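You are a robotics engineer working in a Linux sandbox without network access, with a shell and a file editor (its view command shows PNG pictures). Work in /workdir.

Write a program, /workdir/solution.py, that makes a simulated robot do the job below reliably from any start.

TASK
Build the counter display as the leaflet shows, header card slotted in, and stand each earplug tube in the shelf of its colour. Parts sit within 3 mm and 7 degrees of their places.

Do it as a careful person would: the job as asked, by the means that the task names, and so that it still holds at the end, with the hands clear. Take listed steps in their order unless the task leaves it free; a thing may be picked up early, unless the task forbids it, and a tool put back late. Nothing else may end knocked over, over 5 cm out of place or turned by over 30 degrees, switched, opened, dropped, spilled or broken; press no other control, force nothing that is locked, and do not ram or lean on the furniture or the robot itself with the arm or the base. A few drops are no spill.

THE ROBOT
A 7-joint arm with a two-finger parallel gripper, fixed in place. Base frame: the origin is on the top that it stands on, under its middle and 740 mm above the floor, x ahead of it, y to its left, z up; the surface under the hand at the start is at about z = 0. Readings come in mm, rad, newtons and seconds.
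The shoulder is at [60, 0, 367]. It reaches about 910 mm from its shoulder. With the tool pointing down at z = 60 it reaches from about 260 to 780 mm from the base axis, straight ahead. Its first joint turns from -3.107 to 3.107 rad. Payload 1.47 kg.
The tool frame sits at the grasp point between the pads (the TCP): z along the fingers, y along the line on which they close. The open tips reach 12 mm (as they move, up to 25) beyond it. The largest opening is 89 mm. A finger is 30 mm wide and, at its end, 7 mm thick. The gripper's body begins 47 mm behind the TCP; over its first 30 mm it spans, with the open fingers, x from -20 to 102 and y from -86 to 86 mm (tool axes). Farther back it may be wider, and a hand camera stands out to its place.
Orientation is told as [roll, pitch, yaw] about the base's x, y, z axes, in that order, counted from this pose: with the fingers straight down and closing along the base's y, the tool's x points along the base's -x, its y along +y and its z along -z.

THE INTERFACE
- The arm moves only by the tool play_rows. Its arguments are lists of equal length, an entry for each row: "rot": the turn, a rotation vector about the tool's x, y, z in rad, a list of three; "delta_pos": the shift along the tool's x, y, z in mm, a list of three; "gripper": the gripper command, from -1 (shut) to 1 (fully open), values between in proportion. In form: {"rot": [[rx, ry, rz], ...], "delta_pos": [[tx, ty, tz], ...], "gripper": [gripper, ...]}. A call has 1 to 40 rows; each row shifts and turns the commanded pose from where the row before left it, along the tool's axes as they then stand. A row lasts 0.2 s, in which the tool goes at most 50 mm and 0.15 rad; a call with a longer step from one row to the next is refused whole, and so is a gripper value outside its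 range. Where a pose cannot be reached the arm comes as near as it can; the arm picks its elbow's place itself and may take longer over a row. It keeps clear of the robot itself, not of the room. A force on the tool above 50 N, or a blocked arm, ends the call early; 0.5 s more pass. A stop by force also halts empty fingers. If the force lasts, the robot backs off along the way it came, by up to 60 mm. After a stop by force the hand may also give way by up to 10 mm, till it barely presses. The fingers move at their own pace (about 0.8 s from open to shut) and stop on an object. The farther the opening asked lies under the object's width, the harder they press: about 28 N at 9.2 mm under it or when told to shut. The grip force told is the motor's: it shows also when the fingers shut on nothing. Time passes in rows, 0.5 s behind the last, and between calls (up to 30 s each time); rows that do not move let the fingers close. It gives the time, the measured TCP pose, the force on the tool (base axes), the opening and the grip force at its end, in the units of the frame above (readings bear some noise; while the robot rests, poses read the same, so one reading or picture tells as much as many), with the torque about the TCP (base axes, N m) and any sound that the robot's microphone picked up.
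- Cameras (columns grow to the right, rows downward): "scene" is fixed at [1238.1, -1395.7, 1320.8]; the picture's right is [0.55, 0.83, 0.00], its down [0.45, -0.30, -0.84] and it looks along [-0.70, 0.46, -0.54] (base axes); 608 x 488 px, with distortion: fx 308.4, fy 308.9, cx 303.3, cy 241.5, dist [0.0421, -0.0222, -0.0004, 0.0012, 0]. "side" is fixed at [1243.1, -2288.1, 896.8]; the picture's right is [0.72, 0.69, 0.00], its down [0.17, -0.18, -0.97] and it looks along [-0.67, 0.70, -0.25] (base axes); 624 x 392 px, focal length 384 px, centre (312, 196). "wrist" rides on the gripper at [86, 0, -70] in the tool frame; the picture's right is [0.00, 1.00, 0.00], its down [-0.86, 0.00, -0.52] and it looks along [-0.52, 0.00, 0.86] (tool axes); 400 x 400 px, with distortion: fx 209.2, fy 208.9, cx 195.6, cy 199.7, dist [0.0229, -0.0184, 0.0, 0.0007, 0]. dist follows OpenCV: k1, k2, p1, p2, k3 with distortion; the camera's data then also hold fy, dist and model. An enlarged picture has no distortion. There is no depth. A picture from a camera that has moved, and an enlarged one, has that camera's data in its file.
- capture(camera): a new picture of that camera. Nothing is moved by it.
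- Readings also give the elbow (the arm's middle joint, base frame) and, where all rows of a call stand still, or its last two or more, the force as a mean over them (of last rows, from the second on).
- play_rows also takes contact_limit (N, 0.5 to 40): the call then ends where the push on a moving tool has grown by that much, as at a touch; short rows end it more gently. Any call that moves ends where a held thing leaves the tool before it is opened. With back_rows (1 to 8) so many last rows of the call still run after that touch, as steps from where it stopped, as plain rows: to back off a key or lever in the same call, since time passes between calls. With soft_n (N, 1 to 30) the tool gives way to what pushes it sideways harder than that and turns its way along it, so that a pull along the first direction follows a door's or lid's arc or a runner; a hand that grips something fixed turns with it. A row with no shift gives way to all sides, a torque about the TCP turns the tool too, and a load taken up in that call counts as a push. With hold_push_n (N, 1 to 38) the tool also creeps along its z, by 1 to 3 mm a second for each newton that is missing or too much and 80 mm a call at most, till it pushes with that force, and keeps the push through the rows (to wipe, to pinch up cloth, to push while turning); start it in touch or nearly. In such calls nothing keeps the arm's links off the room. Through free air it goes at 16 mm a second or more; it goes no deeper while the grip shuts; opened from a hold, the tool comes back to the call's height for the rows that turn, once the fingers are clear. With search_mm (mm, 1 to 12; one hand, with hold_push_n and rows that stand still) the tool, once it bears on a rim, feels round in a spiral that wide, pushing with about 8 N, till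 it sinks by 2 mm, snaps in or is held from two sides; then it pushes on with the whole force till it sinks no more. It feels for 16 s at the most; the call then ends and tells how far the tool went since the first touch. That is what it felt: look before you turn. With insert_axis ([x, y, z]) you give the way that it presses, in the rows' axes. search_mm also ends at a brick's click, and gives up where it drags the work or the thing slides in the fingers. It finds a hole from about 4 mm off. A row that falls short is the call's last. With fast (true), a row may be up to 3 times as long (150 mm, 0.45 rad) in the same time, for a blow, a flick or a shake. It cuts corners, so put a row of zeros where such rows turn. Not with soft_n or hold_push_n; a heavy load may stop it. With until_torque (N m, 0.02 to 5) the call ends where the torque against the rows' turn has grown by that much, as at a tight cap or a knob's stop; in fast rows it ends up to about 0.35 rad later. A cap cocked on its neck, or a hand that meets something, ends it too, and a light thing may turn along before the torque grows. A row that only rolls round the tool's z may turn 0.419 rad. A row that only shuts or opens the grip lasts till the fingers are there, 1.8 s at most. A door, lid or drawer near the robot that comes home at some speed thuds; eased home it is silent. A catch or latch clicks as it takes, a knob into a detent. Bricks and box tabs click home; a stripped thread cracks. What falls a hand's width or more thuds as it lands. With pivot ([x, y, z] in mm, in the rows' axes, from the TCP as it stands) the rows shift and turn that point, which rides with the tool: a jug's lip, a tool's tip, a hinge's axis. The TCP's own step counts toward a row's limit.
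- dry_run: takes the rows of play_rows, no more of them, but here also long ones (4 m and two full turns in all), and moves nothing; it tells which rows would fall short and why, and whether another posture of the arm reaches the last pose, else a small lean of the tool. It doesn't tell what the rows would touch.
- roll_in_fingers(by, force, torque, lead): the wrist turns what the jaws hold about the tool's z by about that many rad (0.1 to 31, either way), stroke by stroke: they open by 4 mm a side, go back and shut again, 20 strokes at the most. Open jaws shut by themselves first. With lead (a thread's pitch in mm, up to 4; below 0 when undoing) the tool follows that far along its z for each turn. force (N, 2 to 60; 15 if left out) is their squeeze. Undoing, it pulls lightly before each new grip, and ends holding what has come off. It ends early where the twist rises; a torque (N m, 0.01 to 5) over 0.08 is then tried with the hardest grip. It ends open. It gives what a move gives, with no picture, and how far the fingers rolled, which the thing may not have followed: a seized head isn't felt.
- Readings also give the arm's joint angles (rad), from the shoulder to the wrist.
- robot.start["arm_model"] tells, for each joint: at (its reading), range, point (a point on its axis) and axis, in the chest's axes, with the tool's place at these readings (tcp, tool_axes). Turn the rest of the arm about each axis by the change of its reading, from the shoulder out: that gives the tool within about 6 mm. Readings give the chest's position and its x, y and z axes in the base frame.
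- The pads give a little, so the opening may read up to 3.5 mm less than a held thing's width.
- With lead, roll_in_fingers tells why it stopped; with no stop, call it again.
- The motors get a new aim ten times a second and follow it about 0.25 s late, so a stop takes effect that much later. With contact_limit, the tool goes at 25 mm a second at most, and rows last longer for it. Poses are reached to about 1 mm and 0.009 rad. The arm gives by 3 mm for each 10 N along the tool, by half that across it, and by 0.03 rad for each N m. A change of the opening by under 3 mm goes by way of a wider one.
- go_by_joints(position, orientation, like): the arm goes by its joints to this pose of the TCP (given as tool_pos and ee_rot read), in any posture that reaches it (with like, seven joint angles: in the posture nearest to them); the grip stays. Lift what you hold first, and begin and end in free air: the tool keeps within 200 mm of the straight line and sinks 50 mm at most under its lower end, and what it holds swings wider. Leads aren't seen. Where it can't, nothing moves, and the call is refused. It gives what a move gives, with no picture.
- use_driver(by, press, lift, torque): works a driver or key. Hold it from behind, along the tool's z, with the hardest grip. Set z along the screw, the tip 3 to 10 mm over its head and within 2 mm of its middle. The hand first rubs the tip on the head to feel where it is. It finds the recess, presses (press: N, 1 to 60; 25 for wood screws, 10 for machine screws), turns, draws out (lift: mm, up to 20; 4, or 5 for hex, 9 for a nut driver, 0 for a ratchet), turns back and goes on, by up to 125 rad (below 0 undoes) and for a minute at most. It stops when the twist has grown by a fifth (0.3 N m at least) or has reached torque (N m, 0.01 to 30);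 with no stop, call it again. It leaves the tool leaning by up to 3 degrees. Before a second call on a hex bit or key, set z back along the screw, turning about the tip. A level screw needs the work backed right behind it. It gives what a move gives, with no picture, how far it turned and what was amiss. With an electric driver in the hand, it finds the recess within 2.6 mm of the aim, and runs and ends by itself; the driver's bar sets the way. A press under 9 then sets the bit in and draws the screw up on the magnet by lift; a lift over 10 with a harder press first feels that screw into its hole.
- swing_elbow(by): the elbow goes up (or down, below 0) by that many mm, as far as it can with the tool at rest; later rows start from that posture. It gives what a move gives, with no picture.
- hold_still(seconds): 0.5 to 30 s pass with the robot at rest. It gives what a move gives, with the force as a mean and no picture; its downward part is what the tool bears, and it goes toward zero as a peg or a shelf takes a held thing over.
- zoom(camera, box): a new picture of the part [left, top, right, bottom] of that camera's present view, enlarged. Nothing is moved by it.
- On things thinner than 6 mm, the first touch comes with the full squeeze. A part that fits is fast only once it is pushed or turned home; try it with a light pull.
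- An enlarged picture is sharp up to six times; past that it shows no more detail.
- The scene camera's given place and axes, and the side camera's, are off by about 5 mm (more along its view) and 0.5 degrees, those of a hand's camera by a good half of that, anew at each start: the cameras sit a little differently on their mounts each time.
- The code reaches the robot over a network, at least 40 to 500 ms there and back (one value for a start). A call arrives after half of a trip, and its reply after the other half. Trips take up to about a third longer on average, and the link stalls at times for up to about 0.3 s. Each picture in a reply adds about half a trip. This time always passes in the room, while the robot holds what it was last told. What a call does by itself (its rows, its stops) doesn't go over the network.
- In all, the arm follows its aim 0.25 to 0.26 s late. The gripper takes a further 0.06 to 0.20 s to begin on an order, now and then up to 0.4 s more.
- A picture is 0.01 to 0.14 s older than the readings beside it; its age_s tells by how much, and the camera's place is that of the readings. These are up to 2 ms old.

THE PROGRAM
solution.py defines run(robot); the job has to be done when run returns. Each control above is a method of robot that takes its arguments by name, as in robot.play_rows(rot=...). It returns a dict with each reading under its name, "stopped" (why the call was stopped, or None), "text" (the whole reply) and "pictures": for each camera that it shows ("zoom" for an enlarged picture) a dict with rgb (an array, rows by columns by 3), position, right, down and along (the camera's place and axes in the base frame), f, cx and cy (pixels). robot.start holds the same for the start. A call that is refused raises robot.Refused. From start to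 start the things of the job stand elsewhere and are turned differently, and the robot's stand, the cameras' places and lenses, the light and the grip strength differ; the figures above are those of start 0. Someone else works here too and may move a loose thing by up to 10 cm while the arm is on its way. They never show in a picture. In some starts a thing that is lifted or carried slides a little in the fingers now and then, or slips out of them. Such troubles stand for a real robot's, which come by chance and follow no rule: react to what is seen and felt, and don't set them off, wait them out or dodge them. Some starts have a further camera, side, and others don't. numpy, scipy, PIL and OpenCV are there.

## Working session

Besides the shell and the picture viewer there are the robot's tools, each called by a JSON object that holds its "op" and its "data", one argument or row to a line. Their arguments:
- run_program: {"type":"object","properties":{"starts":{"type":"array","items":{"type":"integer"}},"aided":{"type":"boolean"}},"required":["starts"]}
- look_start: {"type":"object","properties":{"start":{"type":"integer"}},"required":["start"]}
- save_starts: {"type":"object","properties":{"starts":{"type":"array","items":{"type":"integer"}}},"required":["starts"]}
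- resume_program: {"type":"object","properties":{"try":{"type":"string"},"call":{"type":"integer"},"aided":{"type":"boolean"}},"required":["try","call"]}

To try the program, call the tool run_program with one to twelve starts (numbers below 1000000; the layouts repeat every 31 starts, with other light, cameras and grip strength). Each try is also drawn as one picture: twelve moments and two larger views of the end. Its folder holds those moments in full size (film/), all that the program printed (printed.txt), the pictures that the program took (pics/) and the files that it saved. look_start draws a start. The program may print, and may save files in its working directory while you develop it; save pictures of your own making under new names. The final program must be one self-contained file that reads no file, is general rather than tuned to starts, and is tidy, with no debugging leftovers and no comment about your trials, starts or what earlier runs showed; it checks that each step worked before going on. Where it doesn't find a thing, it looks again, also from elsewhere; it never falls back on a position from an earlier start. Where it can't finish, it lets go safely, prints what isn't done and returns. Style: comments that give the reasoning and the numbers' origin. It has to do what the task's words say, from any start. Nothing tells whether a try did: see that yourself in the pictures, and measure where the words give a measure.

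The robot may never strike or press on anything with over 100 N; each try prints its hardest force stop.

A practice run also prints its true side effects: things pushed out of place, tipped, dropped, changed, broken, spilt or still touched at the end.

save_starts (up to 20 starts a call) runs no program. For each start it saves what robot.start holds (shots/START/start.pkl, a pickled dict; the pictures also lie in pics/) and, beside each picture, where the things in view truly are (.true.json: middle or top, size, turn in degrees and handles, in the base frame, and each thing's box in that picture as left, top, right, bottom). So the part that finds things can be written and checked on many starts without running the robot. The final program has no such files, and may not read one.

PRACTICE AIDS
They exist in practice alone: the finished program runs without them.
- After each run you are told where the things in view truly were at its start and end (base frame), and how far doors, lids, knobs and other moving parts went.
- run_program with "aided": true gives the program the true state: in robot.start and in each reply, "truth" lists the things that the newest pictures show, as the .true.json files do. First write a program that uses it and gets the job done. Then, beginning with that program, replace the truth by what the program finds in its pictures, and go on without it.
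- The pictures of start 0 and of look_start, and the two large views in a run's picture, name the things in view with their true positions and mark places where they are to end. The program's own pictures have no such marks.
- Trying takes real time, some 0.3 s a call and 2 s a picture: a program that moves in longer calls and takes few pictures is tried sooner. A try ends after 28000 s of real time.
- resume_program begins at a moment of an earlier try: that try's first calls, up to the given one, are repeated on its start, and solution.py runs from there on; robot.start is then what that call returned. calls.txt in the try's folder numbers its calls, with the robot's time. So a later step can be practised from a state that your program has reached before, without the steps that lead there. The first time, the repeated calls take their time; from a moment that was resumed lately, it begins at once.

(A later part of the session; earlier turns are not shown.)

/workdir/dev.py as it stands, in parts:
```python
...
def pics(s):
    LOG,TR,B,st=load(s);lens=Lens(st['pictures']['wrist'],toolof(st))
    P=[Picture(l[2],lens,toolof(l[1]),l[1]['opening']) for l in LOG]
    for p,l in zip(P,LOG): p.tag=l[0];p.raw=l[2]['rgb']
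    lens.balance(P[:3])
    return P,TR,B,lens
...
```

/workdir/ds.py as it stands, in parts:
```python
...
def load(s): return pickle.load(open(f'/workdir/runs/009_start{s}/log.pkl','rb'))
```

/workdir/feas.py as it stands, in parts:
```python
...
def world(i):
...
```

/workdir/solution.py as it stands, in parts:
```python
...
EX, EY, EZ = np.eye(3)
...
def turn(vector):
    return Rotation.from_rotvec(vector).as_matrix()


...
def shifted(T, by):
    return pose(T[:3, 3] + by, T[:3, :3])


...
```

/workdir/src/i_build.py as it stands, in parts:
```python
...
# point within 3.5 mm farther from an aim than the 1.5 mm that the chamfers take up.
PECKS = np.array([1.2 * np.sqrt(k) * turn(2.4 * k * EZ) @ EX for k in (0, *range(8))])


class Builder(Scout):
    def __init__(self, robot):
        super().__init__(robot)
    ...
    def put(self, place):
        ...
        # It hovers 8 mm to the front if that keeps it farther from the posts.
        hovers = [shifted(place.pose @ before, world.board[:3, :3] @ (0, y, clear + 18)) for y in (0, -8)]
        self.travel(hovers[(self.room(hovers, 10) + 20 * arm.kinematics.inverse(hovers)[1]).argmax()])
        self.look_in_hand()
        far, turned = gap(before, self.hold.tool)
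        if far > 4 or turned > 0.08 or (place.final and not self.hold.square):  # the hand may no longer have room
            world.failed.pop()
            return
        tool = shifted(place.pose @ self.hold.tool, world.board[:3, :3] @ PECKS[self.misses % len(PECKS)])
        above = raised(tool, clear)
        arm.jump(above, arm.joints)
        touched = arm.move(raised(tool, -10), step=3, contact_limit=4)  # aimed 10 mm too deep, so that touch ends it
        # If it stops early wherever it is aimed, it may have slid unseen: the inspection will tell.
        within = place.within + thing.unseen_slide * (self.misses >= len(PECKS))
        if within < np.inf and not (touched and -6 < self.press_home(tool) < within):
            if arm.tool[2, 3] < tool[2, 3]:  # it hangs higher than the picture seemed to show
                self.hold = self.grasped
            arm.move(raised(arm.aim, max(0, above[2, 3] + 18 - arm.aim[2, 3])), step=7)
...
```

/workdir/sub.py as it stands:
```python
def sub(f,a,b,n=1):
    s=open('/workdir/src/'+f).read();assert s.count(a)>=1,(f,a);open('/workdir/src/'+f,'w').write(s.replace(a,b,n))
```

```bash
cd /workdir && cat > t.py <<'E'
import pickle,glob,numpy as np,re
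np.set_printoptions(precision=2,suppress=True,linewidth=170)
A=[];H={}
for f in sorted(glob.glob('runs/02[23]*/pics.pkl')):
    L=pickle.load(open(f,'rb'));G={}
    for d in L:
        if not d['world'] or not d['truth'] or not d['tag'].endswith('sits'): continue
        b,P,_,th=d['world']
        for k,t in enumerate(th[2:5]):
            if not t[3]: continue
            c=[x['centre'] for x in d['truth'] if 'shelf' in x['name'] and np.linalg.norm(x['centre']-t[2][:3,3])<5]
            if c: G.setdefault(k,[]).append(((t[2][:3,3]-c[0])@b[:3,:3])[:2])
    A.append([np.mean(G.get(k,[[np.nan]*2]),0) for k in range(3)])
    kind=None
    for l in open(f.replace('pics.pkl','log.txt')):
        if ' PUT ' in l and 'final' in l: kind=l.split(' final')[0].split()[-1];tilt=int(re.findall(r'tilt(\d+)',l)[1]);H.setdefault(kind+' miss',[]).append(['MISS' in l])
        v=lambda s:[float(x) for x in re.search(s+r' ?\[([^\]]*)\]',l).group(1).split()]
        if 'inhand' in l and '[err' in l and kind!='card':
            e=v('err')
            if np.abs(e).max()<4:H.setdefault(kind+' inhand',[]).append(e)
        if '  home ' in l:
            e=v(r'home \S+')
            if np.abs(e).max()<3:H.setdefault(kind+' home'+(' lean' if tilt>15 else ''),[]).append(e)
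        if ' sits ' in l and '[err' in l and 'True' in l:
            e=v('err')
            if np.abs(e).max()<4:H.setdefault(l.split(' True')[0].split()[-1]+' sits',[]).append(e)
print('shelf est-truth mean',np.nanmean(A,0).ravel(),'sd',np.nanstd(A,0).ravel())
for k in sorted(H): print(k,len(H[k]),np.mean(H[k],0),np.std(H[k],0))
print([t['size'] for t in d['truth'] if 'plinth' in t['name']], [t['size'] for x in L for t in x['truth'] or [] if 'plinth' in t['name']][:1])
E
python3 t.py; sed -n 100,215p src/d_vision.py
```

```text
shelf est-truth mean [ 0.01 -0.92 -0.02 -0.91  0.12 -0.99] sd [0.33 0.39 0.22 0.3  0.35 0.4 ]
card home 16 [ 0.27  0.29 -0.16] [0.5  0.3  0.14]
card home lean 3 [-1.03  0.   -0.17] [0.29 0.29 0.09]
card miss 20 [0.] [0.]
card sits 38 [ 0.02 -0.08  0.14] [0.67 0.46 0.05]
shelf home 58 [ 0.42  0.2  -1.03] [0.57 0.39 0.44]
shelf home lean 1 [ 0.8 -0.6 -1. ] [0. 0. 0.]
shelf inhand 68 [0.13 0.1  0.03] [0.56 0.44 0.8 ]
shelf miss 67 [0.] [0.]
shelf sits 60 [-0.01 -0.79  0.64] [0.41 0.61 0.06]
side home 39 [ 0.29  0.3  -0.06] [0.57 0.62 0.37]
side home lean 1 [-0.4 -0.1 -1.1] [0. 0. 0.]
side inhand 46 [-0.11  0.02  0.04] [0.62 0.53 0.49]
side miss 43 [0.02] [0.15]
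side sits 40 [-0.04 -0.46  0.12] [0.51 0.56 0.06]
tube home 143 [ 0.33  0.34 -0.18] [0.63 0.51 0.3 ]
tube home lean 25 [ 0.74  0.28 -0.21] [0.6  0.46 0.48]
tube inhand 205 [-0.05 -0.11 -0.01] [0.4  0.78 0.55]
tube miss 196 [0.01] [0.1]
tube sits 342 [-0.04 -0.51  0.15] [0.61 0.64 0.05]
[[190.0, 160.0, 16.0]] [[190.0, 160.0, 16.0]]
    def depths(self, boxes):
        """The depth, for each pixel, of the nearest of the boxes and the hand itself."""
        boxes, size = boxes + self.hand, np.array(self.light.shape[::-1])
        nearest = np.full(self.light.shape, 1e4, np.float32)
        nearest[int(max(0, self.centre[1] + 0.64 * self.f)):] = 0  # the camera's own housing
        for T, half, corners in zip(boxes.poses, boxes.halves, boxes.corners()):
            pixels, depth = self.project(corners)
            low, high = (np.clip(edge, 0, size).astype(int) for edge in (pixels.min(0), pixels.max(0) + 2))
            if depth.max() < 1 or (high <= low).any():
                continue
            view = (inv(T) @ self.camera).astype(np.float32)
            u, v = (((np.arange(low[i], high[i]) - self.centre[i]) / self.f).astype(np.float32) for i in (0, 1))
            enter, leave = 0, np.inf
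            for row, reach in zip(view, half.astype(np.float32)):
                slope = 1 / (u * row[0] + v[:, None] * row[1] + row[2] + 1e-9)
                one, other = (-reach - row[3]) * slope, (reach - row[3]) * slope
                enter, leave = np.maximum(enter, np.minimum(one, other)), np.minimum(leave, np.maximum(one, other))
            window = nearest[low[1]:high[1], low[0]:high[0]]
            np.minimum(window, np.where(enter < leave, enter, np.inf), out=window)
        return ndimage.minimum_filter(nearest, 5)  # a little wider, for blur and small errors

    def outline(self, corners, spacing):
        """Points along the outline of a convex solid, and the outward directions in the picture."""
        pixels, depth = self.project(corners)
        if depth.min() < 15:
            return np.zeros((0, 3)), np.zeros((0, 2))
        ring = cv2.convexHull(pixels.astype(np.float32), returnPoints=False)[:, 0]
        ring = np.append(ring, ring[0])
        run = np.append(0, np.cumsum(np.linalg.norm(np.diff(pixels[ring], axis=0), axis=1)))
        marks = np.arange(0.5, run[-1], max(2.0, spacing * self.f / depth.mean()))
        edge = np.searchsorted(run, marks) - 1
        share = ((marks - run[edge]) / (run[edge + 1] - run[edge]))[:, None]
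        a, b = ring[edge], ring[edge + 1]
        return corners[a] + share * (corners[b] - corners[a]), unit(pixels[b] - pixels[a])[:, ::-1] * [1, -1]

    def edges(self, feature, pixels, outward, reach):
        """How far outward, within `reach` pixels, the feature ends; NaN where it doesn't."""
        offsets = np.arange(-np.ceil(reach) - 4, np.ceil(reach) + 5)
        line = pixels[:, None] + offsets[:, None] * outward[:, None]
        value, rgb = np.nan_to_num(self.read(self.feature(feature), line), nan=-99), self.read(self.rgb, line, 0)
        fall = np.where(value[:, 6:-2] > -99, value[:, 2:-6] - value[:, 6:-2], 0)
        steep = np.linalg.norm(rgb[:, 2:] - rgb[:, :-2], axis=2)
        near = 1 - 0.4 * (offsets[4:-4] / (reach + 1)) ** 2
        best = (np.clip(fall, 0, 1) * near * steep[:, 3:-3] ** 0.3).argmax(1)
        # A colour limit is crossed off the true edge; the steepest change of the raw colour is not.
        around = best[:, None] + np.arange(1, 6)
        weight = np.take_along_axis(steep, around, 1) ** 3 + 1e-9
        found = (weight * offsets[around + 1]).sum(1) / weight.sum(1)
        return np.where(fall[np.arange(len(best)), best] > 0.4, found, np.nan)


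class Fit(collections.namedtuple("Fit", "pose found sought")):
    """A pose, with how much of the thing's edges was found there and how much was sought."""

    @property
    def share(self):
        return self.found / np.maximum(self.sought, 1e-6)

    @property
    def score(self):
        return self.found - 0.08 * self.sought  # an edge that is missing counts against


def fit(pictures, shapes, guess, leeway, reaches=(6, 3, 1.5), hiding=NOTHING, lens_leeway=None, spacing=2.0):
    """Moves a thing so that its outlines lie on the edges in the pictures.

    shapes: (feature, corners of a convex solid in the thing's frame).
    leeway: how far the thing may be from the guess, along and about its own axes.
    reaches: how far (mm) edges are sought, round by round.  With lens_leeway the camera's
    mounting error is fitted too.  Tells the pose and how much of the outline was found."""
    T, lens = guess.copy(), lens_leeway and pictures[0].lens
    stiffness = 1 / np.append(leeway, lens_leeway or [1e-6] * 6) ** 2
    covers = [picture.depths(hiding) for picture in pictures]
    for reach in reaches:
        rows, misses, noises, sought = [], [], [], 0
        for picture, cover in zip(pictures, covers):
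            for feature, corners in shapes:
                points, outward = picture.outline(apply(T, corners), spacing)
                pixels, depth = picture.project(points)
                seen = picture.read(cover, pixels, 0) > depth - 4
                if not seen.any():
                    continue
                points, outward, pixels, depth = points[seen], outward[seen], pixels[seen], depth[seen]
                scale = depth / picture.f
                found = picture.edges(feature, pixels, outward, max(2.0, reach / scale.mean()))
                # An edge point spans a plane with the camera; the outline's point has to lie in it.
                plane = np.column_stack([outward, -((outward * (pixels - picture.centre)).sum(1) + found) / picture.f])
                plane, local = unit(plane), apply(inv(picture.camera), points)
                own = plane @ picture.camera[:3, :3].T @ guess[:3, :3]
                lever = (points - T[:3, 3]) @ guess[:3, :3]
                good = np.isfinite(found)
                rows.append(np.hstack([own, np.cross(lever, own), -plane, -np.cross(local, plane)])[good])
                misses.append((plane * local).sum(1)[good])
                noises.append(np.hypot(0.5 * scale, 0.15)[good])
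                sought += len(points)
        if sum(map(len, misses)) < 8:
            return Fit(guess, 0, sought)
        rows, misses, noises = (np.concatenate(x) for x in (rows, misses, noises))
        offset, error = inv(guess) @ T, inv(lens.nominal) @ lens.mount if lens else np.eye(4)
        so_far = np.concatenate([offset[:3, 3], turn_of(offset), error[:3, 3], turn_of(error)])
        step = np.zeros(12)
        for slack in np.linspace(reach / 2, reach / 10, 6):
            # Neighbouring points err alike, so eight of them count as one.
            weight = 1 / (8 * noises ** 2) / (1 + ((misses + rows @ step) / np.hypot(slack, noises)) ** 2) ** 2
            step = -np.linalg.solve(rows.T * weight @ rows + np.diag(stiffness),
                                    rows.T @ (weight * misses) + stiffness * so_far)
        T = guess @ pose(offset[:3, 3] + step[:3], turn(step[3:6]) @ offset[:3, :3])
        if lens:
            lens.mount = lens.mount @ pose(step[6:9], turn(step[9:]))
    found = np.sum(np.abs(misses + rows @ step) < 2 * noises + 0.3)
    return Fit(T, found, sought)
```

```bash
cd /workdir && cp -r src src_025 && cp solution.py v/solution_025.py && python3 - <<'E'
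from sub import sub
sub('i_build.py','''PECKS = np.array([1.2 * np.sqrt(k) * turn(2.4 * k * EZ) @ EX for k in (0, *range(8))])
''','''PECKS = np.array([1.2 * np.sqrt(k) * turn(2.4 * k * EZ) @ EX for k in (0, *range(8))])
# Calibration of the view from the front: it puts the display about this much too near.  Uncorrected,
# side, shelf and tube would each take up their play on the same side, which adds up to nearly 3 mm.
AIM_CORRECTION = 0.7 * EY
''')
sub('i_build.py','''        tool = shifted(place.pose @ self.hold.tool, world.board[:3, :3] @ PECKS[self.misses % len(PECKS)])
''','''        beside = AIM_CORRECTION + PECKS[self.misses % len(PECKS)]
        tool = shifted(place.pose @ self.hold.tool, world.board[:3, :3] @ beside)
''')
E
./build.sh && python3 lint.py | tail -4 && diff v/solution_025.py solution.py
```

```text
2015 solution.py
undefined []
unused ['__add__']
long []
1691a1692,1694
> # Calibration of the view from the front: it puts the display about this much too near.  Uncorrected,
> # side, shelf and tube would each take up their play on the same side, which adds up to nearly 3 mm.
> AIM_CORRECTION = 0.7 * EY
1831c1834,1835
<         tool = shifted(place.pose @ self.hold.tool, world.board[:3, :3] @ PECKS[self.misses % len(PECKS)])
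---
>         beside = AIM_CORRECTION + PECKS[self.misses % len(PECKS)]
>         tool = shifted(place.pose @ self.hold.tool, world.board[:3, :3] @ beside)
```

{"op": "run_program", "data": {
  "starts": [217,218,219,220,221,222]
}}

```text
start 217: the program ran to its end; ended at 776 s after 485 calls; force stops 0; side effects: none; picture: runs/026_start217/film.png
truly, at the start (base frame, mm): stepped side middle [220.0, 230.0, 76.0], turned 0.0 degrees; stepped side middle [300.0, 230.0, 76.0], turned 0.0 degrees; display shelf middle [695.0, 260.0, 19.0], turned 0.0 degrees; earplug tube middle [828.0, 170.0, 27.0], turned -165.0 degrees; earplug tube middle [270.0, 212.0, 38.0], turned -124.0 degrees; earplug tube middle [254.0, 299.0, 38.0], turned -164.0 degrees; display shelf middle [647.0, 367.0, 19.0], turned 178.0 degrees; earplug tube middle [710.0, 62.0, 27.0], turned -4.0 degrees; earplug tube middle [601.0, 120.0, 38.0], turned 50.0 degrees; display shelf middle [695.0, 190.0, 19.0], turned 0.0 degrees; earplug tube middle [791.0, 54.0, 27.0], turned -124.0 degrees; earplug tube middle [387.0, 61.0, 9.0], turned 178.0 degrees; earplug tube middle [837.0, 58.0, 27.0], turned 129.0 degrees; header card middle [260.0, 342.0, 51.0], turned 0.0 degrees; display plinth middle [470.0, 230.0, 19.0], turned 0.0 degrees; display board middle [470.0, 230.0, 12.0], turned 0.0 degrees
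truly, at the end (base frame, mm): stepped side middle [395.0, 230.0, 81.0], turned 0.0 degrees; stepped side middle [545.0, 230.0, 81.0], turned 0.0 degrees; display shelf middle [469.0, 184.0, 47.0], turned 0.0 degrees; earplug tube middle [429.0, 183.0, 70.0], turned -87.0 degrees; earplug tube middle [509.0, 183.0, 70.0], turned -130.0 degrees; earplug tube middle [470.0, 183.0, 70.0], turned -64.0 degrees; display shelf middle [470.0, 222.0, 72.0], turned 180.0 degrees; earplug tube middle [511.0, 221.0, 95.0], turned 1.0 degrees; earplug tube middle [470.0, 221.0, 95.0], turned -39.0 degrees; earplug tube middle [430.0, 221.0, 95.0], turned 16.0 degrees; display shelf middle [470.0, 260.0, 97.0], turned 0.0 degrees; earplug tube middle [430.0, 259.0, 120.0], turned 2.0 degrees; earplug tube middle [511.0, 259.0, 120.0], turned -62.0 degrees; earplug tube middle [471.0, 260.0, 120.0], turned -134.0 degrees; header card middle [470.0, 287.0, 134.0], turned 0.0 degrees; display plinth middle [470.0, 230.0, 19.0], turned 0.0 degrees
The display is built and filled.

start 218: the program ran to its end; ended at 1407 s after 736 calls; force stops 0; side effects: none; picture: runs/026_start218/film.png
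truly, at the start (base frame, mm): stepped side middle [220.0, 130.0, 76.0], turned 0.0 degrees; stepped side middle [300.0, 130.0, 76.0], turned 0.0 degrees; display shelf middle [695.0, 160.0, 19.0], turned 0.0 degrees; earplug tube middle [746.0, -67.0, 27.0], turned 117.0 degrees; earplug tube middle [183.0, 70.0, 38.0], turned 153.0 degrees; earplug tube middle [262.0, 192.0, 38.0], turned -116.0 degrees; display shelf middle [745.0, 227.0, 19.0], turned -12.0 degrees; earplug tube middle [344.0, 111.0, 38.0], turned -80.0 degrees; earplug tube middle [570.0, 245.0, 38.0], turned -97.0 degrees; earplug tube middle [602.0, 233.0, 38.0], turned 1.0 degrees; display shelf middle [843.0, 16.0, 8.0], turned 97.0 degrees; earplug tube middle [625.0, 118.0, 38.0], turned 132.0 degrees; earplug tube middle [424.0, 18.0, 38.0], turned -83.0 degrees; header card middle [260.0, 242.0, 51.0], turned 0.0 degrees; display plinth middle [470.0, 130.0, 19.0], turned 0.0 degrees; display board middle [470.0, 130.0, 12.0], turned 0.0 degrees
truly, at the end (base frame, mm): stepped side middle [395.0, 130.0, 81.0], turned 0.0 degrees; stepped side middle [545.0, 130.0, 81.0], turned 0.0 degrees; display shelf middle [471.0, 84.0, 47.0], turned 0.0 degrees; earplug tube middle [471.0, 84.0, 70.0], turned 176.0 degrees; earplug tube middle [511.0, 84.0, 70.0], turned 130.0 degrees; earplug tube middle [431.0, 84.0, 70.0], turned -139.0 degrees; display shelf middle [470.0, 122.0, 72.0], turned 0.0 degrees; earplug tube middle [510.0, 122.0, 95.0], turned 158.0 degrees; earplug tube middle [430.0, 121.0, 95.0], turned -123.0 degrees; earplug tube middle [471.0, 122.0, 95.0], turned 97.0 degrees; display shelf middle [470.0, 161.0, 97.0], turned -180.0 degrees; earplug tube middle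 [431.0, 161.0, 120.0], turned 70.0 degrees; earplug tube middle [471.0, 161.0, 120.0], turned 76.0 degrees; earplug tube middle [511.0, 161.0, 120.0], turned 93.0 degrees; header card middle [470.0, 188.0, 134.0], turned 0.0 degrees; display plinth middle [470.0, 130.0, 19.0], turned 0.0 degrees
Trying again: it slipped out of the fingers.
Trying again: a move by the joints was refused: it found no way there; nothing moved.
Trying again: a move by the joints was refused: it found no way there; nothing moved.
Trying again: a move by the joints was refused: it found no way there; nothing moved.
Trying again: a move by the joints was refused: it found no way there; nothing moved.
Trying again: it slipped out of the fingers.
The display is built and filled.

start 219: the program ran to its end; ended at 786 s after 483 calls; force stops 0; side effects: none; picture: runs/026_start219/film.png
truly, at the start (base frame, mm): stepped side middle [247.0, 148.0, 76.0], turned -45.0 degrees; stepped side middle [304.0, 92.0, 76.0], turned -45.0 degrees; display shelf middle [605.0, -166.0, 19.0], turned -45.0 degrees; earplug tube middle [542.0, -367.0, 27.0], turned -71.0 degrees; display shelf middle [683.0, -119.0, 19.0], turned 141.0 degrees; earplug tube middle [438.0, 112.0, 38.0], turned -91.0 degrees; earplug tube middle [567.0, -54.0, 38.0], turned 37.0 degrees; earplug tube middle [494.0, -386.0, 27.0], turned 60.0 degrees; display shelf middle [555.0, -216.0, 19.0], turned -45.0 degrees; earplug tube middle [475.0, -338.0, 27.0], turned -173.0 degrees; earplug tube middle [264.0, -108.0, 27.0], turned -120.0 degrees; earplug tube middle [605.0, -391.0, 27.0], turned -9.0 degrees; header card middle [355.0, 199.0, 51.0], turned -45.0 degrees; display plinth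 middle [424.0, -28.0, 19.0], turned -45.0 degrees; display board middle [424.0, -28.0, 12.0], turned -45.0 degrees; display leaflet middle [635.0, 156.0, 133.0], turned -44.0 degrees
truly, at the end (base frame, mm): stepped side middle [371.0, 24.0, 81.0], turned -45.0 degrees; stepped side middle [477.0, -82.0, 81.0], turned -45.0 degrees; display shelf middle [391.0, -61.0, 47.0], turned -45.0 degrees; earplug tube middle [391.0, -62.0, 70.0], turned 111.0 degrees; earplug tube middle [362.0, -33.0, 70.0], turned -105.0 degrees; earplug tube middle [419.0, -90.0, 70.0], turned 124.0 degrees; display shelf middle [418.0, -35.0, 72.0], turned -45.0 degrees; earplug tube middle [418.0, -35.0, 95.0], turned -116.0 degrees; earplug tube middle [447.0, -63.0, 95.0], turned 37.0 degrees; earplug tube middle [390.0, -7.0, 95.0], turned 22.0 degrees; display shelf middle [445.0, -8.0, 97.0], turned -45.0 degrees; earplug tube middle [473.0, -37.0, 120.0], turned 121.0 degrees; earplug tube middle [444.0, -8.0, 120.0], turned 145.0 degrees; earplug tube middle [416.0, 19.0, 120.0], turned 168.0 degrees; header card middle [464.0, 11.0, 134.0], turned -45.0 degrees; display plinth middle [424.0, -29.0, 19.0], turned -45.0 degrees
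The display is built and filled.

start 220: the program ran to its end; ended at 1238 s after 633 calls; force stops 0; side effects: none; picture: runs/026_start220/film.png
truly, at the start (base frame, mm): stepped side middle [220.0, 180.0, 76.0], turned 0.0 degrees; stepped side middle [300.0, 180.0, 76.0], turned 0.0 degrees; display shelf middle [854.0, 116.0, 13.0], turned -110.0 degrees; earplug tube middle [435.0, 12.0, 9.0], turned 7.0 degrees; earplug tube middle [269.0, 255.0, 38.0], turned 153.0 degrees; earplug tube middle [180.0, 109.0, 38.0], turned 56.0 degrees; display shelf middle [698.0, 243.0, 19.0], turned -23.0 degrees; earplug tube middle [258.0, 136.0, 38.0], turned 144.0 degrees; earplug tube middle [783.0, 350.0, 9.0], turned 5.0 degrees; earplug tube middle [380.0, 305.0, 38.0], turned -172.0 degrees; display shelf middle [695.0, 140.0, 19.0], turned 0.0 degrees; earplug tube middle [276.0, 70.0, 38.0], turned 25.0 degrees; earplug tube middle [432.0, 286.0, 38.0], turned 83.0 degrees; header card middle [260.0, 292.0, 51.0], turned 0.0 degrees; display leaflet middle [510.0, 459.0, 133.0], turned 1.0 degrees; display plinth middle [470.0, 180.0, 19.0], turned 0.0 degrees
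truly, at the end (base frame, mm): stepped side middle [395.0, 180.0, 81.0], turned 0.0 degrees; stepped side middle [545.0, 180.0, 81.0], turned 0.0 degrees; display shelf middle [471.0, 133.0, 47.0], turned -180.0 degrees; earplug tube middle [430.0, 133.0, 70.0], turned -163.0 degrees; earplug tube middle [511.0, 133.0, 70.0], turned 29.0 degrees; earplug tube middle [470.0, 133.0, 70.0], turned -43.0 degrees; display shelf middle [471.0, 172.0, 72.0], turned -180.0 degrees; earplug tube middle [512.0, 173.0, 95.0], turned -79.0 degrees; earplug tube middle [431.0, 172.0, 95.0], turned 19.0 degrees; earplug tube middle [471.0, 173.0, 95.0], turned 124.0 degrees; display shelf middle [470.0, 210.0, 97.0], turned 0.0 degrees; earplug tube middle [431.0, 209.0, 120.0], turned -59.0 degrees; earplug tube middle [470.0, 209.0, 120.0], turned -16.0 degrees; earplug tube middle [510.0, 209.0, 120.0], turned -101.0 degrees; header card middle [470.0, 237.0, 134.0], turned 0.0 degrees; display plinth middle [470.0, 180.0, 19.0], turned 0.0 degrees
Trying again: a move by the joints was refused: it found no way there; nothing moved.
Trying again: a move by the joints was refused: it found no way there; nothing moved.
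The display is built and filled.

start 221: the program ran to its end; ended at 870 s after 552 calls; force stops 0; side effects: none; picture: runs/026_start221/film.png
truly, at the start (base frame, mm): stepped side middle [247.0, 148.0, 76.0], turned -45.0 degrees; stepped side middle [304.0, 92.0, 76.0], turned -45.0 degrees; display shelf middle [605.0, -166.0, 19.0], turned -45.0 degrees; earplug tube middle [544.0, -364.0, 27.0], turned 77.0 degrees; earplug tube middle [279.0, -120.0, 27.0], turned 159.0 degrees; display shelf middle [654.0, -117.0, 19.0], turned -45.0 degrees; earplug tube middle [726.0, -253.0, 9.0], turned -132.0 degrees; earplug tube middle [467.0, -349.0, 27.0], turned 27.0 degrees; display shelf middle [555.0, -216.0, 19.0], turned -45.0 degrees; earplug tube middle [600.0, -394.0, 27.0], turned -66.0 degrees; earplug tube middle [572.0, -292.0, 38.0], turned -106.0 degrees; header card middle [355.0, 199.0, 51.0], turned -45.0 degrees; display plinth middle [424.0, -28.0, 19.0], turned -45.0 degrees; display board middle [424.0, -28.0, 12.0], turned -45.0 degrees; display leaflet middle [618.0, 155.0, 133.0], turned -44.0 degrees
truly, at the end (base frame, mm): stepped side middle [371.0, 25.0, 81.0], turned -45.0 degrees; stepped side middle [478.0, -81.0, 81.0], turned -45.0 degrees; display shelf middle [392.0, -61.0, 47.0], turned -45.0 degrees; earplug tube middle [364.0, -34.0, 70.0], turned 79.0 degrees; earplug tube middle [421.0, -90.0, 70.0], turned 139.0 degrees; earplug tube middle [392.0, -61.0, 70.0], turned 128.0 degrees; display shelf middle [419.0, -34.0, 72.0], turned 135.0 degrees; earplug tube middle [391.0, -7.0, 95.0], turned 72.0 degrees; earplug tube middle [448.0, -63.0, 95.0], turned 48.0 degrees; earplug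 tube middle [419.0, -34.0, 95.0], turned 65.0 degrees; display shelf middle [446.0, -6.0, 97.0], turned -45.0 degrees; earplug tube middle [446.0, -7.0, 120.0], turned 51.0 degrees; earplug tube middle [474.0, -35.0, 120.0], turned -169.0 degrees; earplug tube middle [418.0, 22.0, 120.0], turned -102.0 degrees; header card middle [464.0, 12.0, 134.0], turned -45.0 degrees; display plinth middle [424.0, -28.0, 19.0], turned -45.0 degrees
The display is built and filled.

start 222: the program ran to its end; ended at 1102 s after 586 calls; force stops 0; side effects: none; picture: runs/026_start222/film.png
truly, at the start (base frame, mm): stepped side middle [247.0, 148.0, 76.0], turned -45.0 degrees; stepped side middle [304.0, 92.0, 76.0], turned -45.0 degrees; display shelf middle [605.0, -166.0, 19.0], turned -45.0 degrees; earplug tube middle [619.0, -40.0, 38.0], turned 8.0 degrees; earplug tube middle [288.0, 39.0, 38.0], turned -145.0 degrees; display shelf middle [691.0, -258.0, 14.0], turned -135.0 degrees; earplug tube middle [275.0, -105.0, 27.0], turned -168.0 degrees; earplug tube middle [514.0, -342.0, 27.0], turned 105.0 degrees; earplug tube middle [325.0, 59.0, 38.0], turned -162.0 degrees; display shelf middle [555.0, -216.0, 19.0], turned -45.0 degrees; earplug tube middle [624.0, -388.0, 27.0], turned 50.0 degrees; earplug tube middle [373.0, 120.0, 38.0], turned -65.0 degrees; earplug tube middle [668.0, -134.0, 38.0], turned 18.0 degrees; header card middle [355.0, 199.0, 51.0], turned -45.0 degrees; display plinth middle [424.0, -28.0, 19.0], turned -45.0 degrees; display board middle [424.0, -28.0, 12.0], turned -45.0 degrees
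truly, at the end (base frame, mm): stepped side middle [372.0, 25.0, 81.0], turned -45.0 degrees; stepped side middle [478.0, -81.0, 81.0], turned -45.0 degrees; display shelf middle [392.0, -61.0, 47.0], turned 135.0 degrees; earplug tube middle [364.0, -33.0, 70.0], turned -80.0 degrees; earplug tube middle [419.0, -89.0, 70.0], turned -34.0 degrees; earplug tube middle [392.0, -61.0, 70.0], turned -30.0 degrees; display shelf middle [420.0, -34.0, 72.0], turned 135.0 degrees; earplug tube middle [421.0, -34.0, 95.0], turned -57.0 degrees; earplug tube middle [392.0, -6.0, 95.0], turned 100.0 degrees; earplug tube middle [448.0, -62.0, 95.0], turned 78.0 degrees; display shelf middle [446.0, -7.0, 97.0], turned -45.0 degrees; earplug tube middle [446.0, -8.0, 120.0], turned -172.0 degrees; earplug tube middle [475.0, -36.0, 120.0], turned 43.0 degrees; earplug tube middle [419.0, 21.0, 120.0], turned 74.0 degrees; header card middle [465.0, 12.0, 134.0], turned -45.0 degrees; display plinth middle [425.0, -28.0, 19.0], turned -45.0 degrees
Trying again: a move by the joints was refused: it found no way there; nothing moved.
The display is built and filled.
```

{"op": "run_program", "data": {
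  "starts": [223,224,225,226,227,228]
}}

```text
start 223: the program ran to its end; ended at 1263 s after 611 calls; force stops 0; side effects: none; picture: runs/027_start223/film.png
truly, at the start (base frame, mm): stepped side middle [280.0, -70.0, 76.0], turned -90.0 degrees; stepped side middle [280.0, -150.0, 76.0], turned -90.0 degrees; display shelf middle [310.0, -545.0, 19.0], turned -90.0 degrees; earplug tube middle [99.0, -668.0, 27.0], turned 104.0 degrees; earplug tube middle [345.0, -12.0, 38.0], turned 47.0 degrees; earplug tube middle [195.0, -199.0, 38.0], turned 138.0 degrees; display shelf middle [427.0, -332.0, 15.0], turned -90.0 degrees; earplug tube middle [236.0, -186.0, 38.0], turned -29.0 degrees; earplug tube middle [183.0, -710.0, 27.0], turned 91.0 degrees; earplug tube middle [331.0, -183.0, 38.0], turned 11.0 degrees; display shelf middle [242.0, -632.0, 19.0], turned 86.0 degrees; earplug tube middle [302.0, -674.0, 27.0], turned -110.0 degrees; earplug tube middle [262.0, -104.0, 38.0], turned 144.0 degrees; earplug tube middle [115.0, -608.0, 27.0], turned 84.0 degrees; header card middle [392.0, -110.0, 51.0], turned -90.0 degrees; display plinth middle [280.0, -320.0, 19.0], turned -90.0 degrees
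truly, at the end (base frame, mm): stepped side middle [279.0, -245.0, 81.0], turned -90.0 degrees; stepped side middle [279.0, -395.0, 81.0], turned -90.0 degrees; display shelf middle [233.0, -320.0, 47.0], turned -90.0 degrees; earplug tube middle [99.0, -668.0, 27.0], turned 104.0 degrees; earplug tube middle [344.0, -12.0, 38.0], turned 47.0 degrees; earplug tube middle [193.0, -199.0, 38.0], turned 138.0 degrees; display shelf middle [323.0, -506.0, 101.0], turned -143.0 degrees; earplug tube middle [234.0, -186.0, 38.0], turned -29.0 degrees; earplug tube middle [183.0, -710.0, 27.0], turned 91.0 degrees; earplug tube middle [329.0, -183.0, 38.0], turned 11.0 degrees; display shelf middle [241.0, -632.0, 19.0], turned 86.0 degrees; earplug tube middle [302.0, -674.0, 27.0], turned -110.0 degrees; earplug tube middle [261.0, -104.0, 38.0], turned 144.0 degrees; earplug tube middle [115.0, -608.0, 27.0], turned 84.0 degrees; header card middle [390.0, -110.0, 51.0], turned -90.0 degrees; display plinth middle [279.0, -320.0, 19.0], turned -90.0 degrees
Trying again: the fingers did not get hold of the green shelf.
Trying again: the green shelf was not found.
Trying again: the green shelf was not found.
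Trying again: the green shelf was not found.
Trying again: the green shelf was not found.
Trying again: the green shelf was not found.
Trying again: the green shelf was not found.
Trying again: the green shelf was not found.
Stopped: the green shelf was not found.
Not in place: green shelf, blue shelf, header card, blue tube, blue tube, blue tube, green tube, green tube, green tube, red tube, red tube, red tube.

start 224: the program ran to its end; ended at 1194 s after 590 calls; force stops 0; side effects: none; picture: runs/027_start224/film.png
truly, at the start (base frame, mm): stepped side middle [247.0, 148.0, 76.0], turned -45.0 degrees; stepped side middle [304.0, 92.0, 76.0], turned -45.0 degrees; display shelf middle [626.0, -190.0, 19.0], turned 138.0 degrees; earplug tube middle [649.0, -329.0, 9.0], turned -134.0 degrees; earplug tube middle [303.0, 39.0, 38.0], turned -116.0 degrees; earplug tube middle [283.0, -129.0, 27.0], turned -38.0 degrees; display shelf middle [724.0, -88.0, 16.0], turned 42.0 degrees; earplug tube middle [486.0, -327.0, 9.0], turned 138.0 degrees; earplug tube middle [439.0, -199.0, 38.0], turned 5.0 degrees; display shelf middle [555.0, -216.0, 19.0], turned -45.0 degrees; earplug tube middle [583.0, -21.0, 38.0], turned 49.0 degrees; earplug tube middle [263.0, -83.0, 27.0], turned -152.0 degrees; earplug tube middle [513.0, -373.0, 27.0], turned 159.0 degrees; header card middle [355.0, 199.0, 51.0], turned -45.0 degrees; display plinth middle [424.0, -28.0, 19.0], turned -45.0 degrees; display board middle [424.0, -28.0, 12.0], turned -45.0 degrees
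truly, at the end (base frame, mm): stepped side middle [371.0, 25.0, 81.0], turned -45.0 degrees; stepped side middle [478.0, -81.0, 81.0], turned -45.0 degrees; display shelf middle [392.0, -61.0, 47.0], turned 135.0 degrees; earplug tube middle [420.0, -89.0, 70.0], turned -41.0 degrees; earplug tube middle [391.0, -61.0, 70.0], turned -132.0 degrees; earplug tube middle [364.0, -33.0, 70.0], turned 121.0 degrees; display shelf middle [419.0, -35.0, 72.0], turned 135.0 degrees; earplug tube middle [447.0, -64.0, 95.0], turned -146.0 degrees; earplug tube middle [419.0, -35.0, 95.0], turned 48.0 degrees; earplug tube middle [391.0, -7.0, 95.0], turned 160.0 degrees; display shelf middle [446.0, -8.0, 97.0], turned -45.0 degrees; earplug tube middle [474.0, -37.0, 120.0], turned 38.0 degrees; earplug tube middle [417.0, 20.0, 120.0], turned 156.0 degrees; earplug tube middle [445.0, -8.0, 120.0], turned -144.0 degrees; header card middle [464.0, 13.0, 134.0], turned -45.0 degrees; display plinth middle [424.0, -28.0, 19.0], turned -45.0 degrees
The display is built and filled.

start 225: the program ran to its end; ended at 1152 s after 624 calls; force stops 0; side effects: none; picture: runs/027_start225/film.png
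truly, at the start (base frame, mm): stepped side middle [247.0, 148.0, 76.0], turned -45.0 degrees; stepped side middle [304.0, 92.0, 76.0], turned -45.0 degrees; display shelf middle [605.0, -166.0, 19.0], turned -45.0 degrees; earplug tube middle [576.0, -20.0, 38.0], turned 144.0 degrees; earplug tube middle [370.0, 264.0, 9.0], turned -36.0 degrees; earplug tube middle [366.0, 108.0, 38.0], turned -43.0 degrees; display shelf middle [712.0, -104.0, 17.0], turned 48.0 degrees; earplug tube middle [336.0, 53.0, 38.0], turned -157.0 degrees; earplug tube middle [707.0, -242.0, 27.0], turned 48.0 degrees; earplug tube middle [298.0, -70.0, 38.0], turned -79.0 degrees; display shelf middle [555.0, -216.0, 19.0], turned -45.0 degrees; earplug tube middle [460.0, -339.0, 27.0], turned -83.0 degrees; earplug tube middle [467.0, 106.0, 38.0], turned -63.0 degrees; earplug tube middle [511.0, -353.0, 27.0], turned -158.0 degrees; header card middle [355.0, 199.0, 51.0], turned -45.0 degrees; display leaflet middle [623.0, 164.0, 133.0], turned -48.0 degrees
truly, at the end (base frame, mm): stepped side middle [372.0, 25.0, 81.0], turned -45.0 degrees; stepped side middle [478.0, -81.0, 81.0], turned -45.0 degrees; display shelf middle [392.0, -60.0, 47.0], turned 135.0 degrees; earplug tube middle [363.0, -32.0, 70.0], turned 119.0 degrees; earplug tube middle [420.0, -88.0, 70.0], turned 3.0 degrees; earplug tube middle [392.0, -61.0, 70.0], turned -90.0 degrees; display shelf middle [419.0, -34.0, 72.0], turned -45.0 degrees; earplug tube middle [391.0, -6.0, 95.0], turned 122.0 degrees; earplug tube middle [419.0, -34.0, 95.0], turned 75.0 degrees; earplug tube middle [446.0, -62.0, 95.0], turned 65.0 degrees; display shelf middle [446.0, -7.0, 97.0], turned 135.0 degrees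; earplug tube middle [418.0, 21.0, 120.0], turned 146.0 degrees; earplug tube middle [474.0, -35.0, 120.0], turned 72.0 degrees; earplug tube middle [447.0, -7.0, 120.0], turned 143.0 degrees; header card middle [465.0, 13.0, 134.0], turned -45.0 degrees; display plinth middle [425.0, -28.0, 19.0], turned -45.0 degrees
Trying again: it slipped out of the fingers.
The display is built and filled.

start 226: the program ran to its end; ended at 882 s after 473 calls; force stops 0; side effects: none; picture: runs/027_start226/film.png
truly, at the start (base frame, mm): stepped side middle [70.0, 280.0, 76.0], turned 0.0 degrees; stepped side middle [150.0, 280.0, 76.0], turned 0.0 degrees; display shelf middle [717.0, 172.0, 8.0], turned 114.0 degrees; earplug tube middle [494.0, 319.0, 38.0], turned 38.0 degrees; earplug tube middle [98.0, 355.0, 38.0], turned 138.0 degrees; earplug tube middle [298.0, 395.0, 38.0], turned -65.0 degrees; display shelf middle [644.0, 373.0, 19.0], turned 36.0 degrees; earplug tube middle [516.0, 282.0, 38.0], turned 14.0 degrees; earplug tube middle [640.0, 145.0, 38.0], turned -44.0 degrees; display shelf middle [545.0, 240.0, 19.0], turned 0.0 degrees; earplug tube middle [555.0, 81.0, 27.0], turned 137.0 degrees; earplug tube middle [199.0, 259.0, 38.0], turned 44.0 degrees; earplug tube middle [601.0, 70.0, 27.0], turned -149.0 degrees; header card middle [110.0, 392.0, 51.0], turned 0.0 degrees; display leaflet middle [279.0, 536.0, 133.0], turned -1.0 degrees; display plinth middle [320.0, 280.0, 19.0], turned 0.0 degrees
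truly, at the end (base frame, mm): stepped side middle [245.0, 280.0, 81.0], turned 0.0 degrees; stepped side middle [395.0, 280.0, 81.0], turned 0.0 degrees; display shelf middle [319.0, 234.0, 47.0], turned 0.0 degrees; earplug tube middle [279.0, 234.0, 70.0], turned 56.0 degrees; earplug tube middle [320.0, 234.0, 70.0], turned -104.0 degrees; earplug tube middle [359.0, 234.0, 70.0], turned 167.0 degrees; display shelf middle [320.0, 272.0, 72.0], turned 0.0 degrees; earplug tube middle [320.0, 271.0, 95.0], turned 71.0 degrees; earplug tube middle [360.0, 271.0, 95.0], turned 17.0 degrees; earplug tube middle [280.0, 272.0, 95.0], turned 168.0 degrees; display shelf middle [319.0, 310.0, 97.0], turned 0.0 degrees; earplug tube middle [320.0, 310.0, 120.0], turned 94.0 degrees; earplug tube middle [279.0, 309.0, 120.0], turned -62.0 degrees; earplug tube middle [360.0, 311.0, 120.0], turned 12.0 degrees; header card middle [319.0, 337.0, 134.0], turned 0.0 degrees; display plinth middle [320.0, 280.0, 19.0], turned 0.0 degrees
The display is built and filled.

start 227: the program ran to its end; ended at 859 s after 503 calls; force stops 0; side effects: none; picture: runs/027_start227/film.png
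truly, at the start (base frame, mm): stepped side middle [247.0, 148.0, 76.0], turned -45.0 degrees; stepped side middle [304.0, 92.0, 76.0], turned -45.0 degrees; display shelf middle [605.0, -166.0, 19.0], turned -45.0 degrees; earplug tube middle [503.0, -323.0, 27.0], turned -175.0 degrees; earplug tube middle [198.0, 164.0, 38.0], turned -54.0 degrees; earplug tube middle [221.0, -116.0, 27.0], turned 154.0 degrees; display shelf middle [747.0, -151.0, 18.0], turned 98.0 degrees; earplug tube middle [255.0, 108.0, 38.0], turned -41.0 degrees; earplug tube middle [613.0, -5.0, 27.0], turned 79.0 degrees; earplug tube middle [439.0, -199.0, 38.0], turned 5.0 degrees; display shelf middle [555.0, -216.0, 19.0], turned -45.0 degrees; earplug tube middle [289.0, -69.0, 38.0], turned -69.0 degrees; earplug tube middle [260.0, -91.0, 27.0], turned -11.0 degrees; earplug tube middle [645.0, -352.0, 27.0], turned 174.0 degrees; header card middle [355.0, 199.0, 51.0], turned -45.0 degrees; display plinth middle [424.0, -28.0, 19.0], turned -45.0 degrees
truly, at the end (base frame, mm): stepped side middle [372.0, 25.0, 81.0], turned -45.0 degrees; stepped side middle [478.0, -81.0, 81.0], turned -45.0 degrees; display shelf middle [392.0, -60.0, 47.0], turned -45.0 degrees; earplug tube middle [420.0, -89.0, 70.0], turned 3.0 degrees; earplug tube middle [392.0, -60.0, 70.0], turned -9.0 degrees; earplug tube middle [364.0, -32.0, 70.0], turned 52.0 degrees; display shelf middle [419.0, -34.0, 72.0], turned -45.0 degrees; earplug tube middle [419.0, -34.0, 95.0], turned -34.0 degrees; earplug tube middle [447.0, -62.0, 95.0], turned 75.0 degrees; earplug tube middle [390.0, -6.0, 95.0], turned 172.0 degrees; display shelf middle [446.0, -6.0, 97.0], turned -45.0 degrees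; earplug tube middle [418.0, 22.0, 120.0], turned -177.0 degrees; earplug tube middle [446.0, -7.0, 120.0], turned 172.0 degrees; earplug tube middle [475.0, -35.0, 120.0], turned -44.0 degrees; header card middle [465.0, 12.0, 134.0], turned -45.0 degrees; display plinth middle [424.0, -28.0, 19.0], turned -45.0 degrees
The display is built and filled.

start 228: the program ran to its end; ended at 1600 s after 1008 calls; force stops 0; side effects: none; picture: runs/027_start228/film.png
truly, at the start (base frame, mm): stepped side middle [280.0, 130.0, 76.0], turned -90.0 degrees; stepped side middle [280.0, 50.0, 76.0], turned -90.0 degrees; display shelf middle [304.0, -365.0, 19.0], turned 96.0 degrees; earplug tube middle [301.0, -485.0, 27.0], turned -38.0 degrees; display shelf middle [380.0, -345.0, 19.0], turned -90.0 degrees; earplug tube middle [233.0, -490.0, 9.0], turned 6.0 degrees; display shelf middle [240.0, -345.0, 19.0], turned -90.0 degrees; earplug tube middle [102.0, -454.0, 9.0], turned 90.0 degrees; earplug tube middle [446.0, -17.0, 18.0], turned -153.0 degrees; earplug tube middle [142.0, -394.0, 38.0], turned -92.0 degrees; header card middle [392.0, 90.0, 51.0], turned -90.0 degrees; display plinth middle [280.0, -120.0, 19.0], turned -90.0 degrees; display board middle [280.0, -120.0, 12.0], turned -90.0 degrees; folded pyjama top middle [487.0, -715.0, 42.0], turned 72.0 degrees; yellow pyjama top middle [229.0, -766.0, 28.0], its own corners (two of the hem, then the upper outer ends) [[167.0, -748.0, 2.0], [195.0, -836.0, 2.0], [226.0, -864.0, 1.0], [186.0, -683.0, 1.0]], the middle of its top edge [334.0, -791.0, 14.0], 21% lying open; folded pyjama top middle [481.0, -715.0, 21.0], turned 70.0 degrees
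truly, at the end (base frame, mm): stepped side middle [281.0, -45.0, 81.0], turned -90.0 degrees; stepped side middle [281.0, -195.0, 81.0], turned -90.0 degrees; display shelf middle [236.0, -120.0, 47.0], turned 90.0 degrees; earplug tube middle [236.0, -121.0, 70.0], turned -71.0 degrees; earplug tube middle [236.0, -80.0, 70.0], turned 84.0 degrees; earplug tube middle [236.0, -161.0, 70.0], turned 81.0 degrees; display shelf middle [273.0, -120.0, 72.0], turned 90.0 degrees; earplug tube middle [273.0, -80.0, 95.0], turned -106.0 degrees; earplug tube middle [274.0, -159.0, 95.0], turned -149.0 degrees; earplug tube middle [273.0, -120.0, 95.0], turned -83.0 degrees; display shelf middle [312.0, -120.0, 97.0], turned 90.0 degrees; earplug tube middle [311.0, -80.0, 120.0], turned 34.0 degrees; earplug tube middle [312.0, -120.0, 120.0], turned -176.0 degrees; earplug tube middle [311.0, -160.0, 120.0], turned 113.0 degrees; header card middle [339.0, -119.0, 134.0], turned -90.0 degrees; display plinth middle [281.0, -120.0, 19.0], turned -90.0 degrees
Trying again: a move by the joints was refused: it found no way there; nothing moved.
Trying again: it slipped out of the fingers.
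Trying again: a move by the joints was refused: it found no way there; nothing moved.
The display is built and filled.
```

```bash
cd /workdir; cat src/j_run.py
```

```text
# ---------------------------------------------------------------------------
# The job
# ---------------------------------------------------------------------------
def next_move(world):
    """What to take next, by which grasp, and whether it is only to be put aside; None when all is done.

    The leaflet's order is: sides, shelves from the bottom up, card, tubes."""
    steps = [world.sides, *([part] for part in world.shelves + [world.card]), world.tubes]
    wanted = next(filter(None, ([thing for thing in step if not thing.placed] for step in steps)), None)
    if not wanted:
        return None
    known = [thing for thing in wanted if thing.pose is not None]
    if not known or (wanted[0] in world.sides and len(known) < len(wanted)):
        raise Failed(f"the {wanted[0]} was not found")
    for thing in world.in_the_way(known[0]) if known[0] in world.parts else ():
        if grasp := world.plan(thing, aside=True):
            return thing, grasp, True
    for thing in known:
        if grasp := world.plan(thing):
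            return thing, grasp, False
    # Nothing can be grasped as things stand, so the neighbour that is in the way goes first.
    for thing in known:
        near = sorted((other for other in world.loose() if other is not thing),
                      key=lambda other: thing.boxes.at(thing.pose).distance(other.pose[:3, 3]).min())[:4]
        for count, other in enumerate(near, 1):
            if world.plan(thing, without=near[:count]) and (grasp := world.plan(other, aside=True)):
                return other, grasp, True
    for thing in known:
        thing.lose()
    raise Failed(f"there is no way to grasp the {known[0]}")


def build(builder):
    """Takes whichever step is due, so that the work can go on from any state that a trouble leaves."""
    troubles = collections.Counter()
    for _ in range(150):  # the 15 things take two steps each if all goes well
        world = builder.world
        try:
            if not (world and world.parts):
                builder.get_bearings()
            elif builder.held:
                builder.put(builder.choose_place())
            elif builder.stale:
                builder.survey()
                builder.stale = False
            elif move := next_move(world):
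                builder.pick(*move)
            else:
                return builder.inspect(world.card, *world.tubes)
        except Failed as trouble:
            if isinstance(trouble, Dropped):
                builder.note_drop()
            builder.stale = builder.stale or not builder.held
            troubles[str(trouble)] += 1
            if troubles[str(trouble)] > 7 or troubles.total() > 25:  # by then every other way has had its turn
                raise
            print(f"Trying again: {trouble}.")
    raise Failed("it took too many attempts")


def give_up(builder):
    """Lays down what is in the hand, takes the hand clear and tells what is left to do."""
    world = builder.world
    steps = [lambda: builder.held and builder.put(builder.choose_place(final=False))] * 4
    steps += [lambda: builder.held and builder.set_down_here(), builder.rise]
    for step in steps:
        try:
            step()
        except (Failed, builder.robot.Refused) as trouble:
            if isinstance(trouble, Dropped):
                builder.note_drop()
            print(f"While clearing the hand: {trouble}.")
    if not (world and world.parts):
        print("Nothing has been built.")
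    elif missing := [str(thing) for thing in world.parts + world.tubes if not thing.placed]:
        print(f"Not in place: {', '.join(missing)}.")
    else:
        print("Everything has been set in, but the last check is missing.")


def run(robot):
    builder = Builder(robot)
    try:
        build(builder)
        print("The display is built and filled.")
    except (Failed, robot.Refused) as trouble:
        print(f"Stopped: {trouble}.")
        give_up(builder)
```

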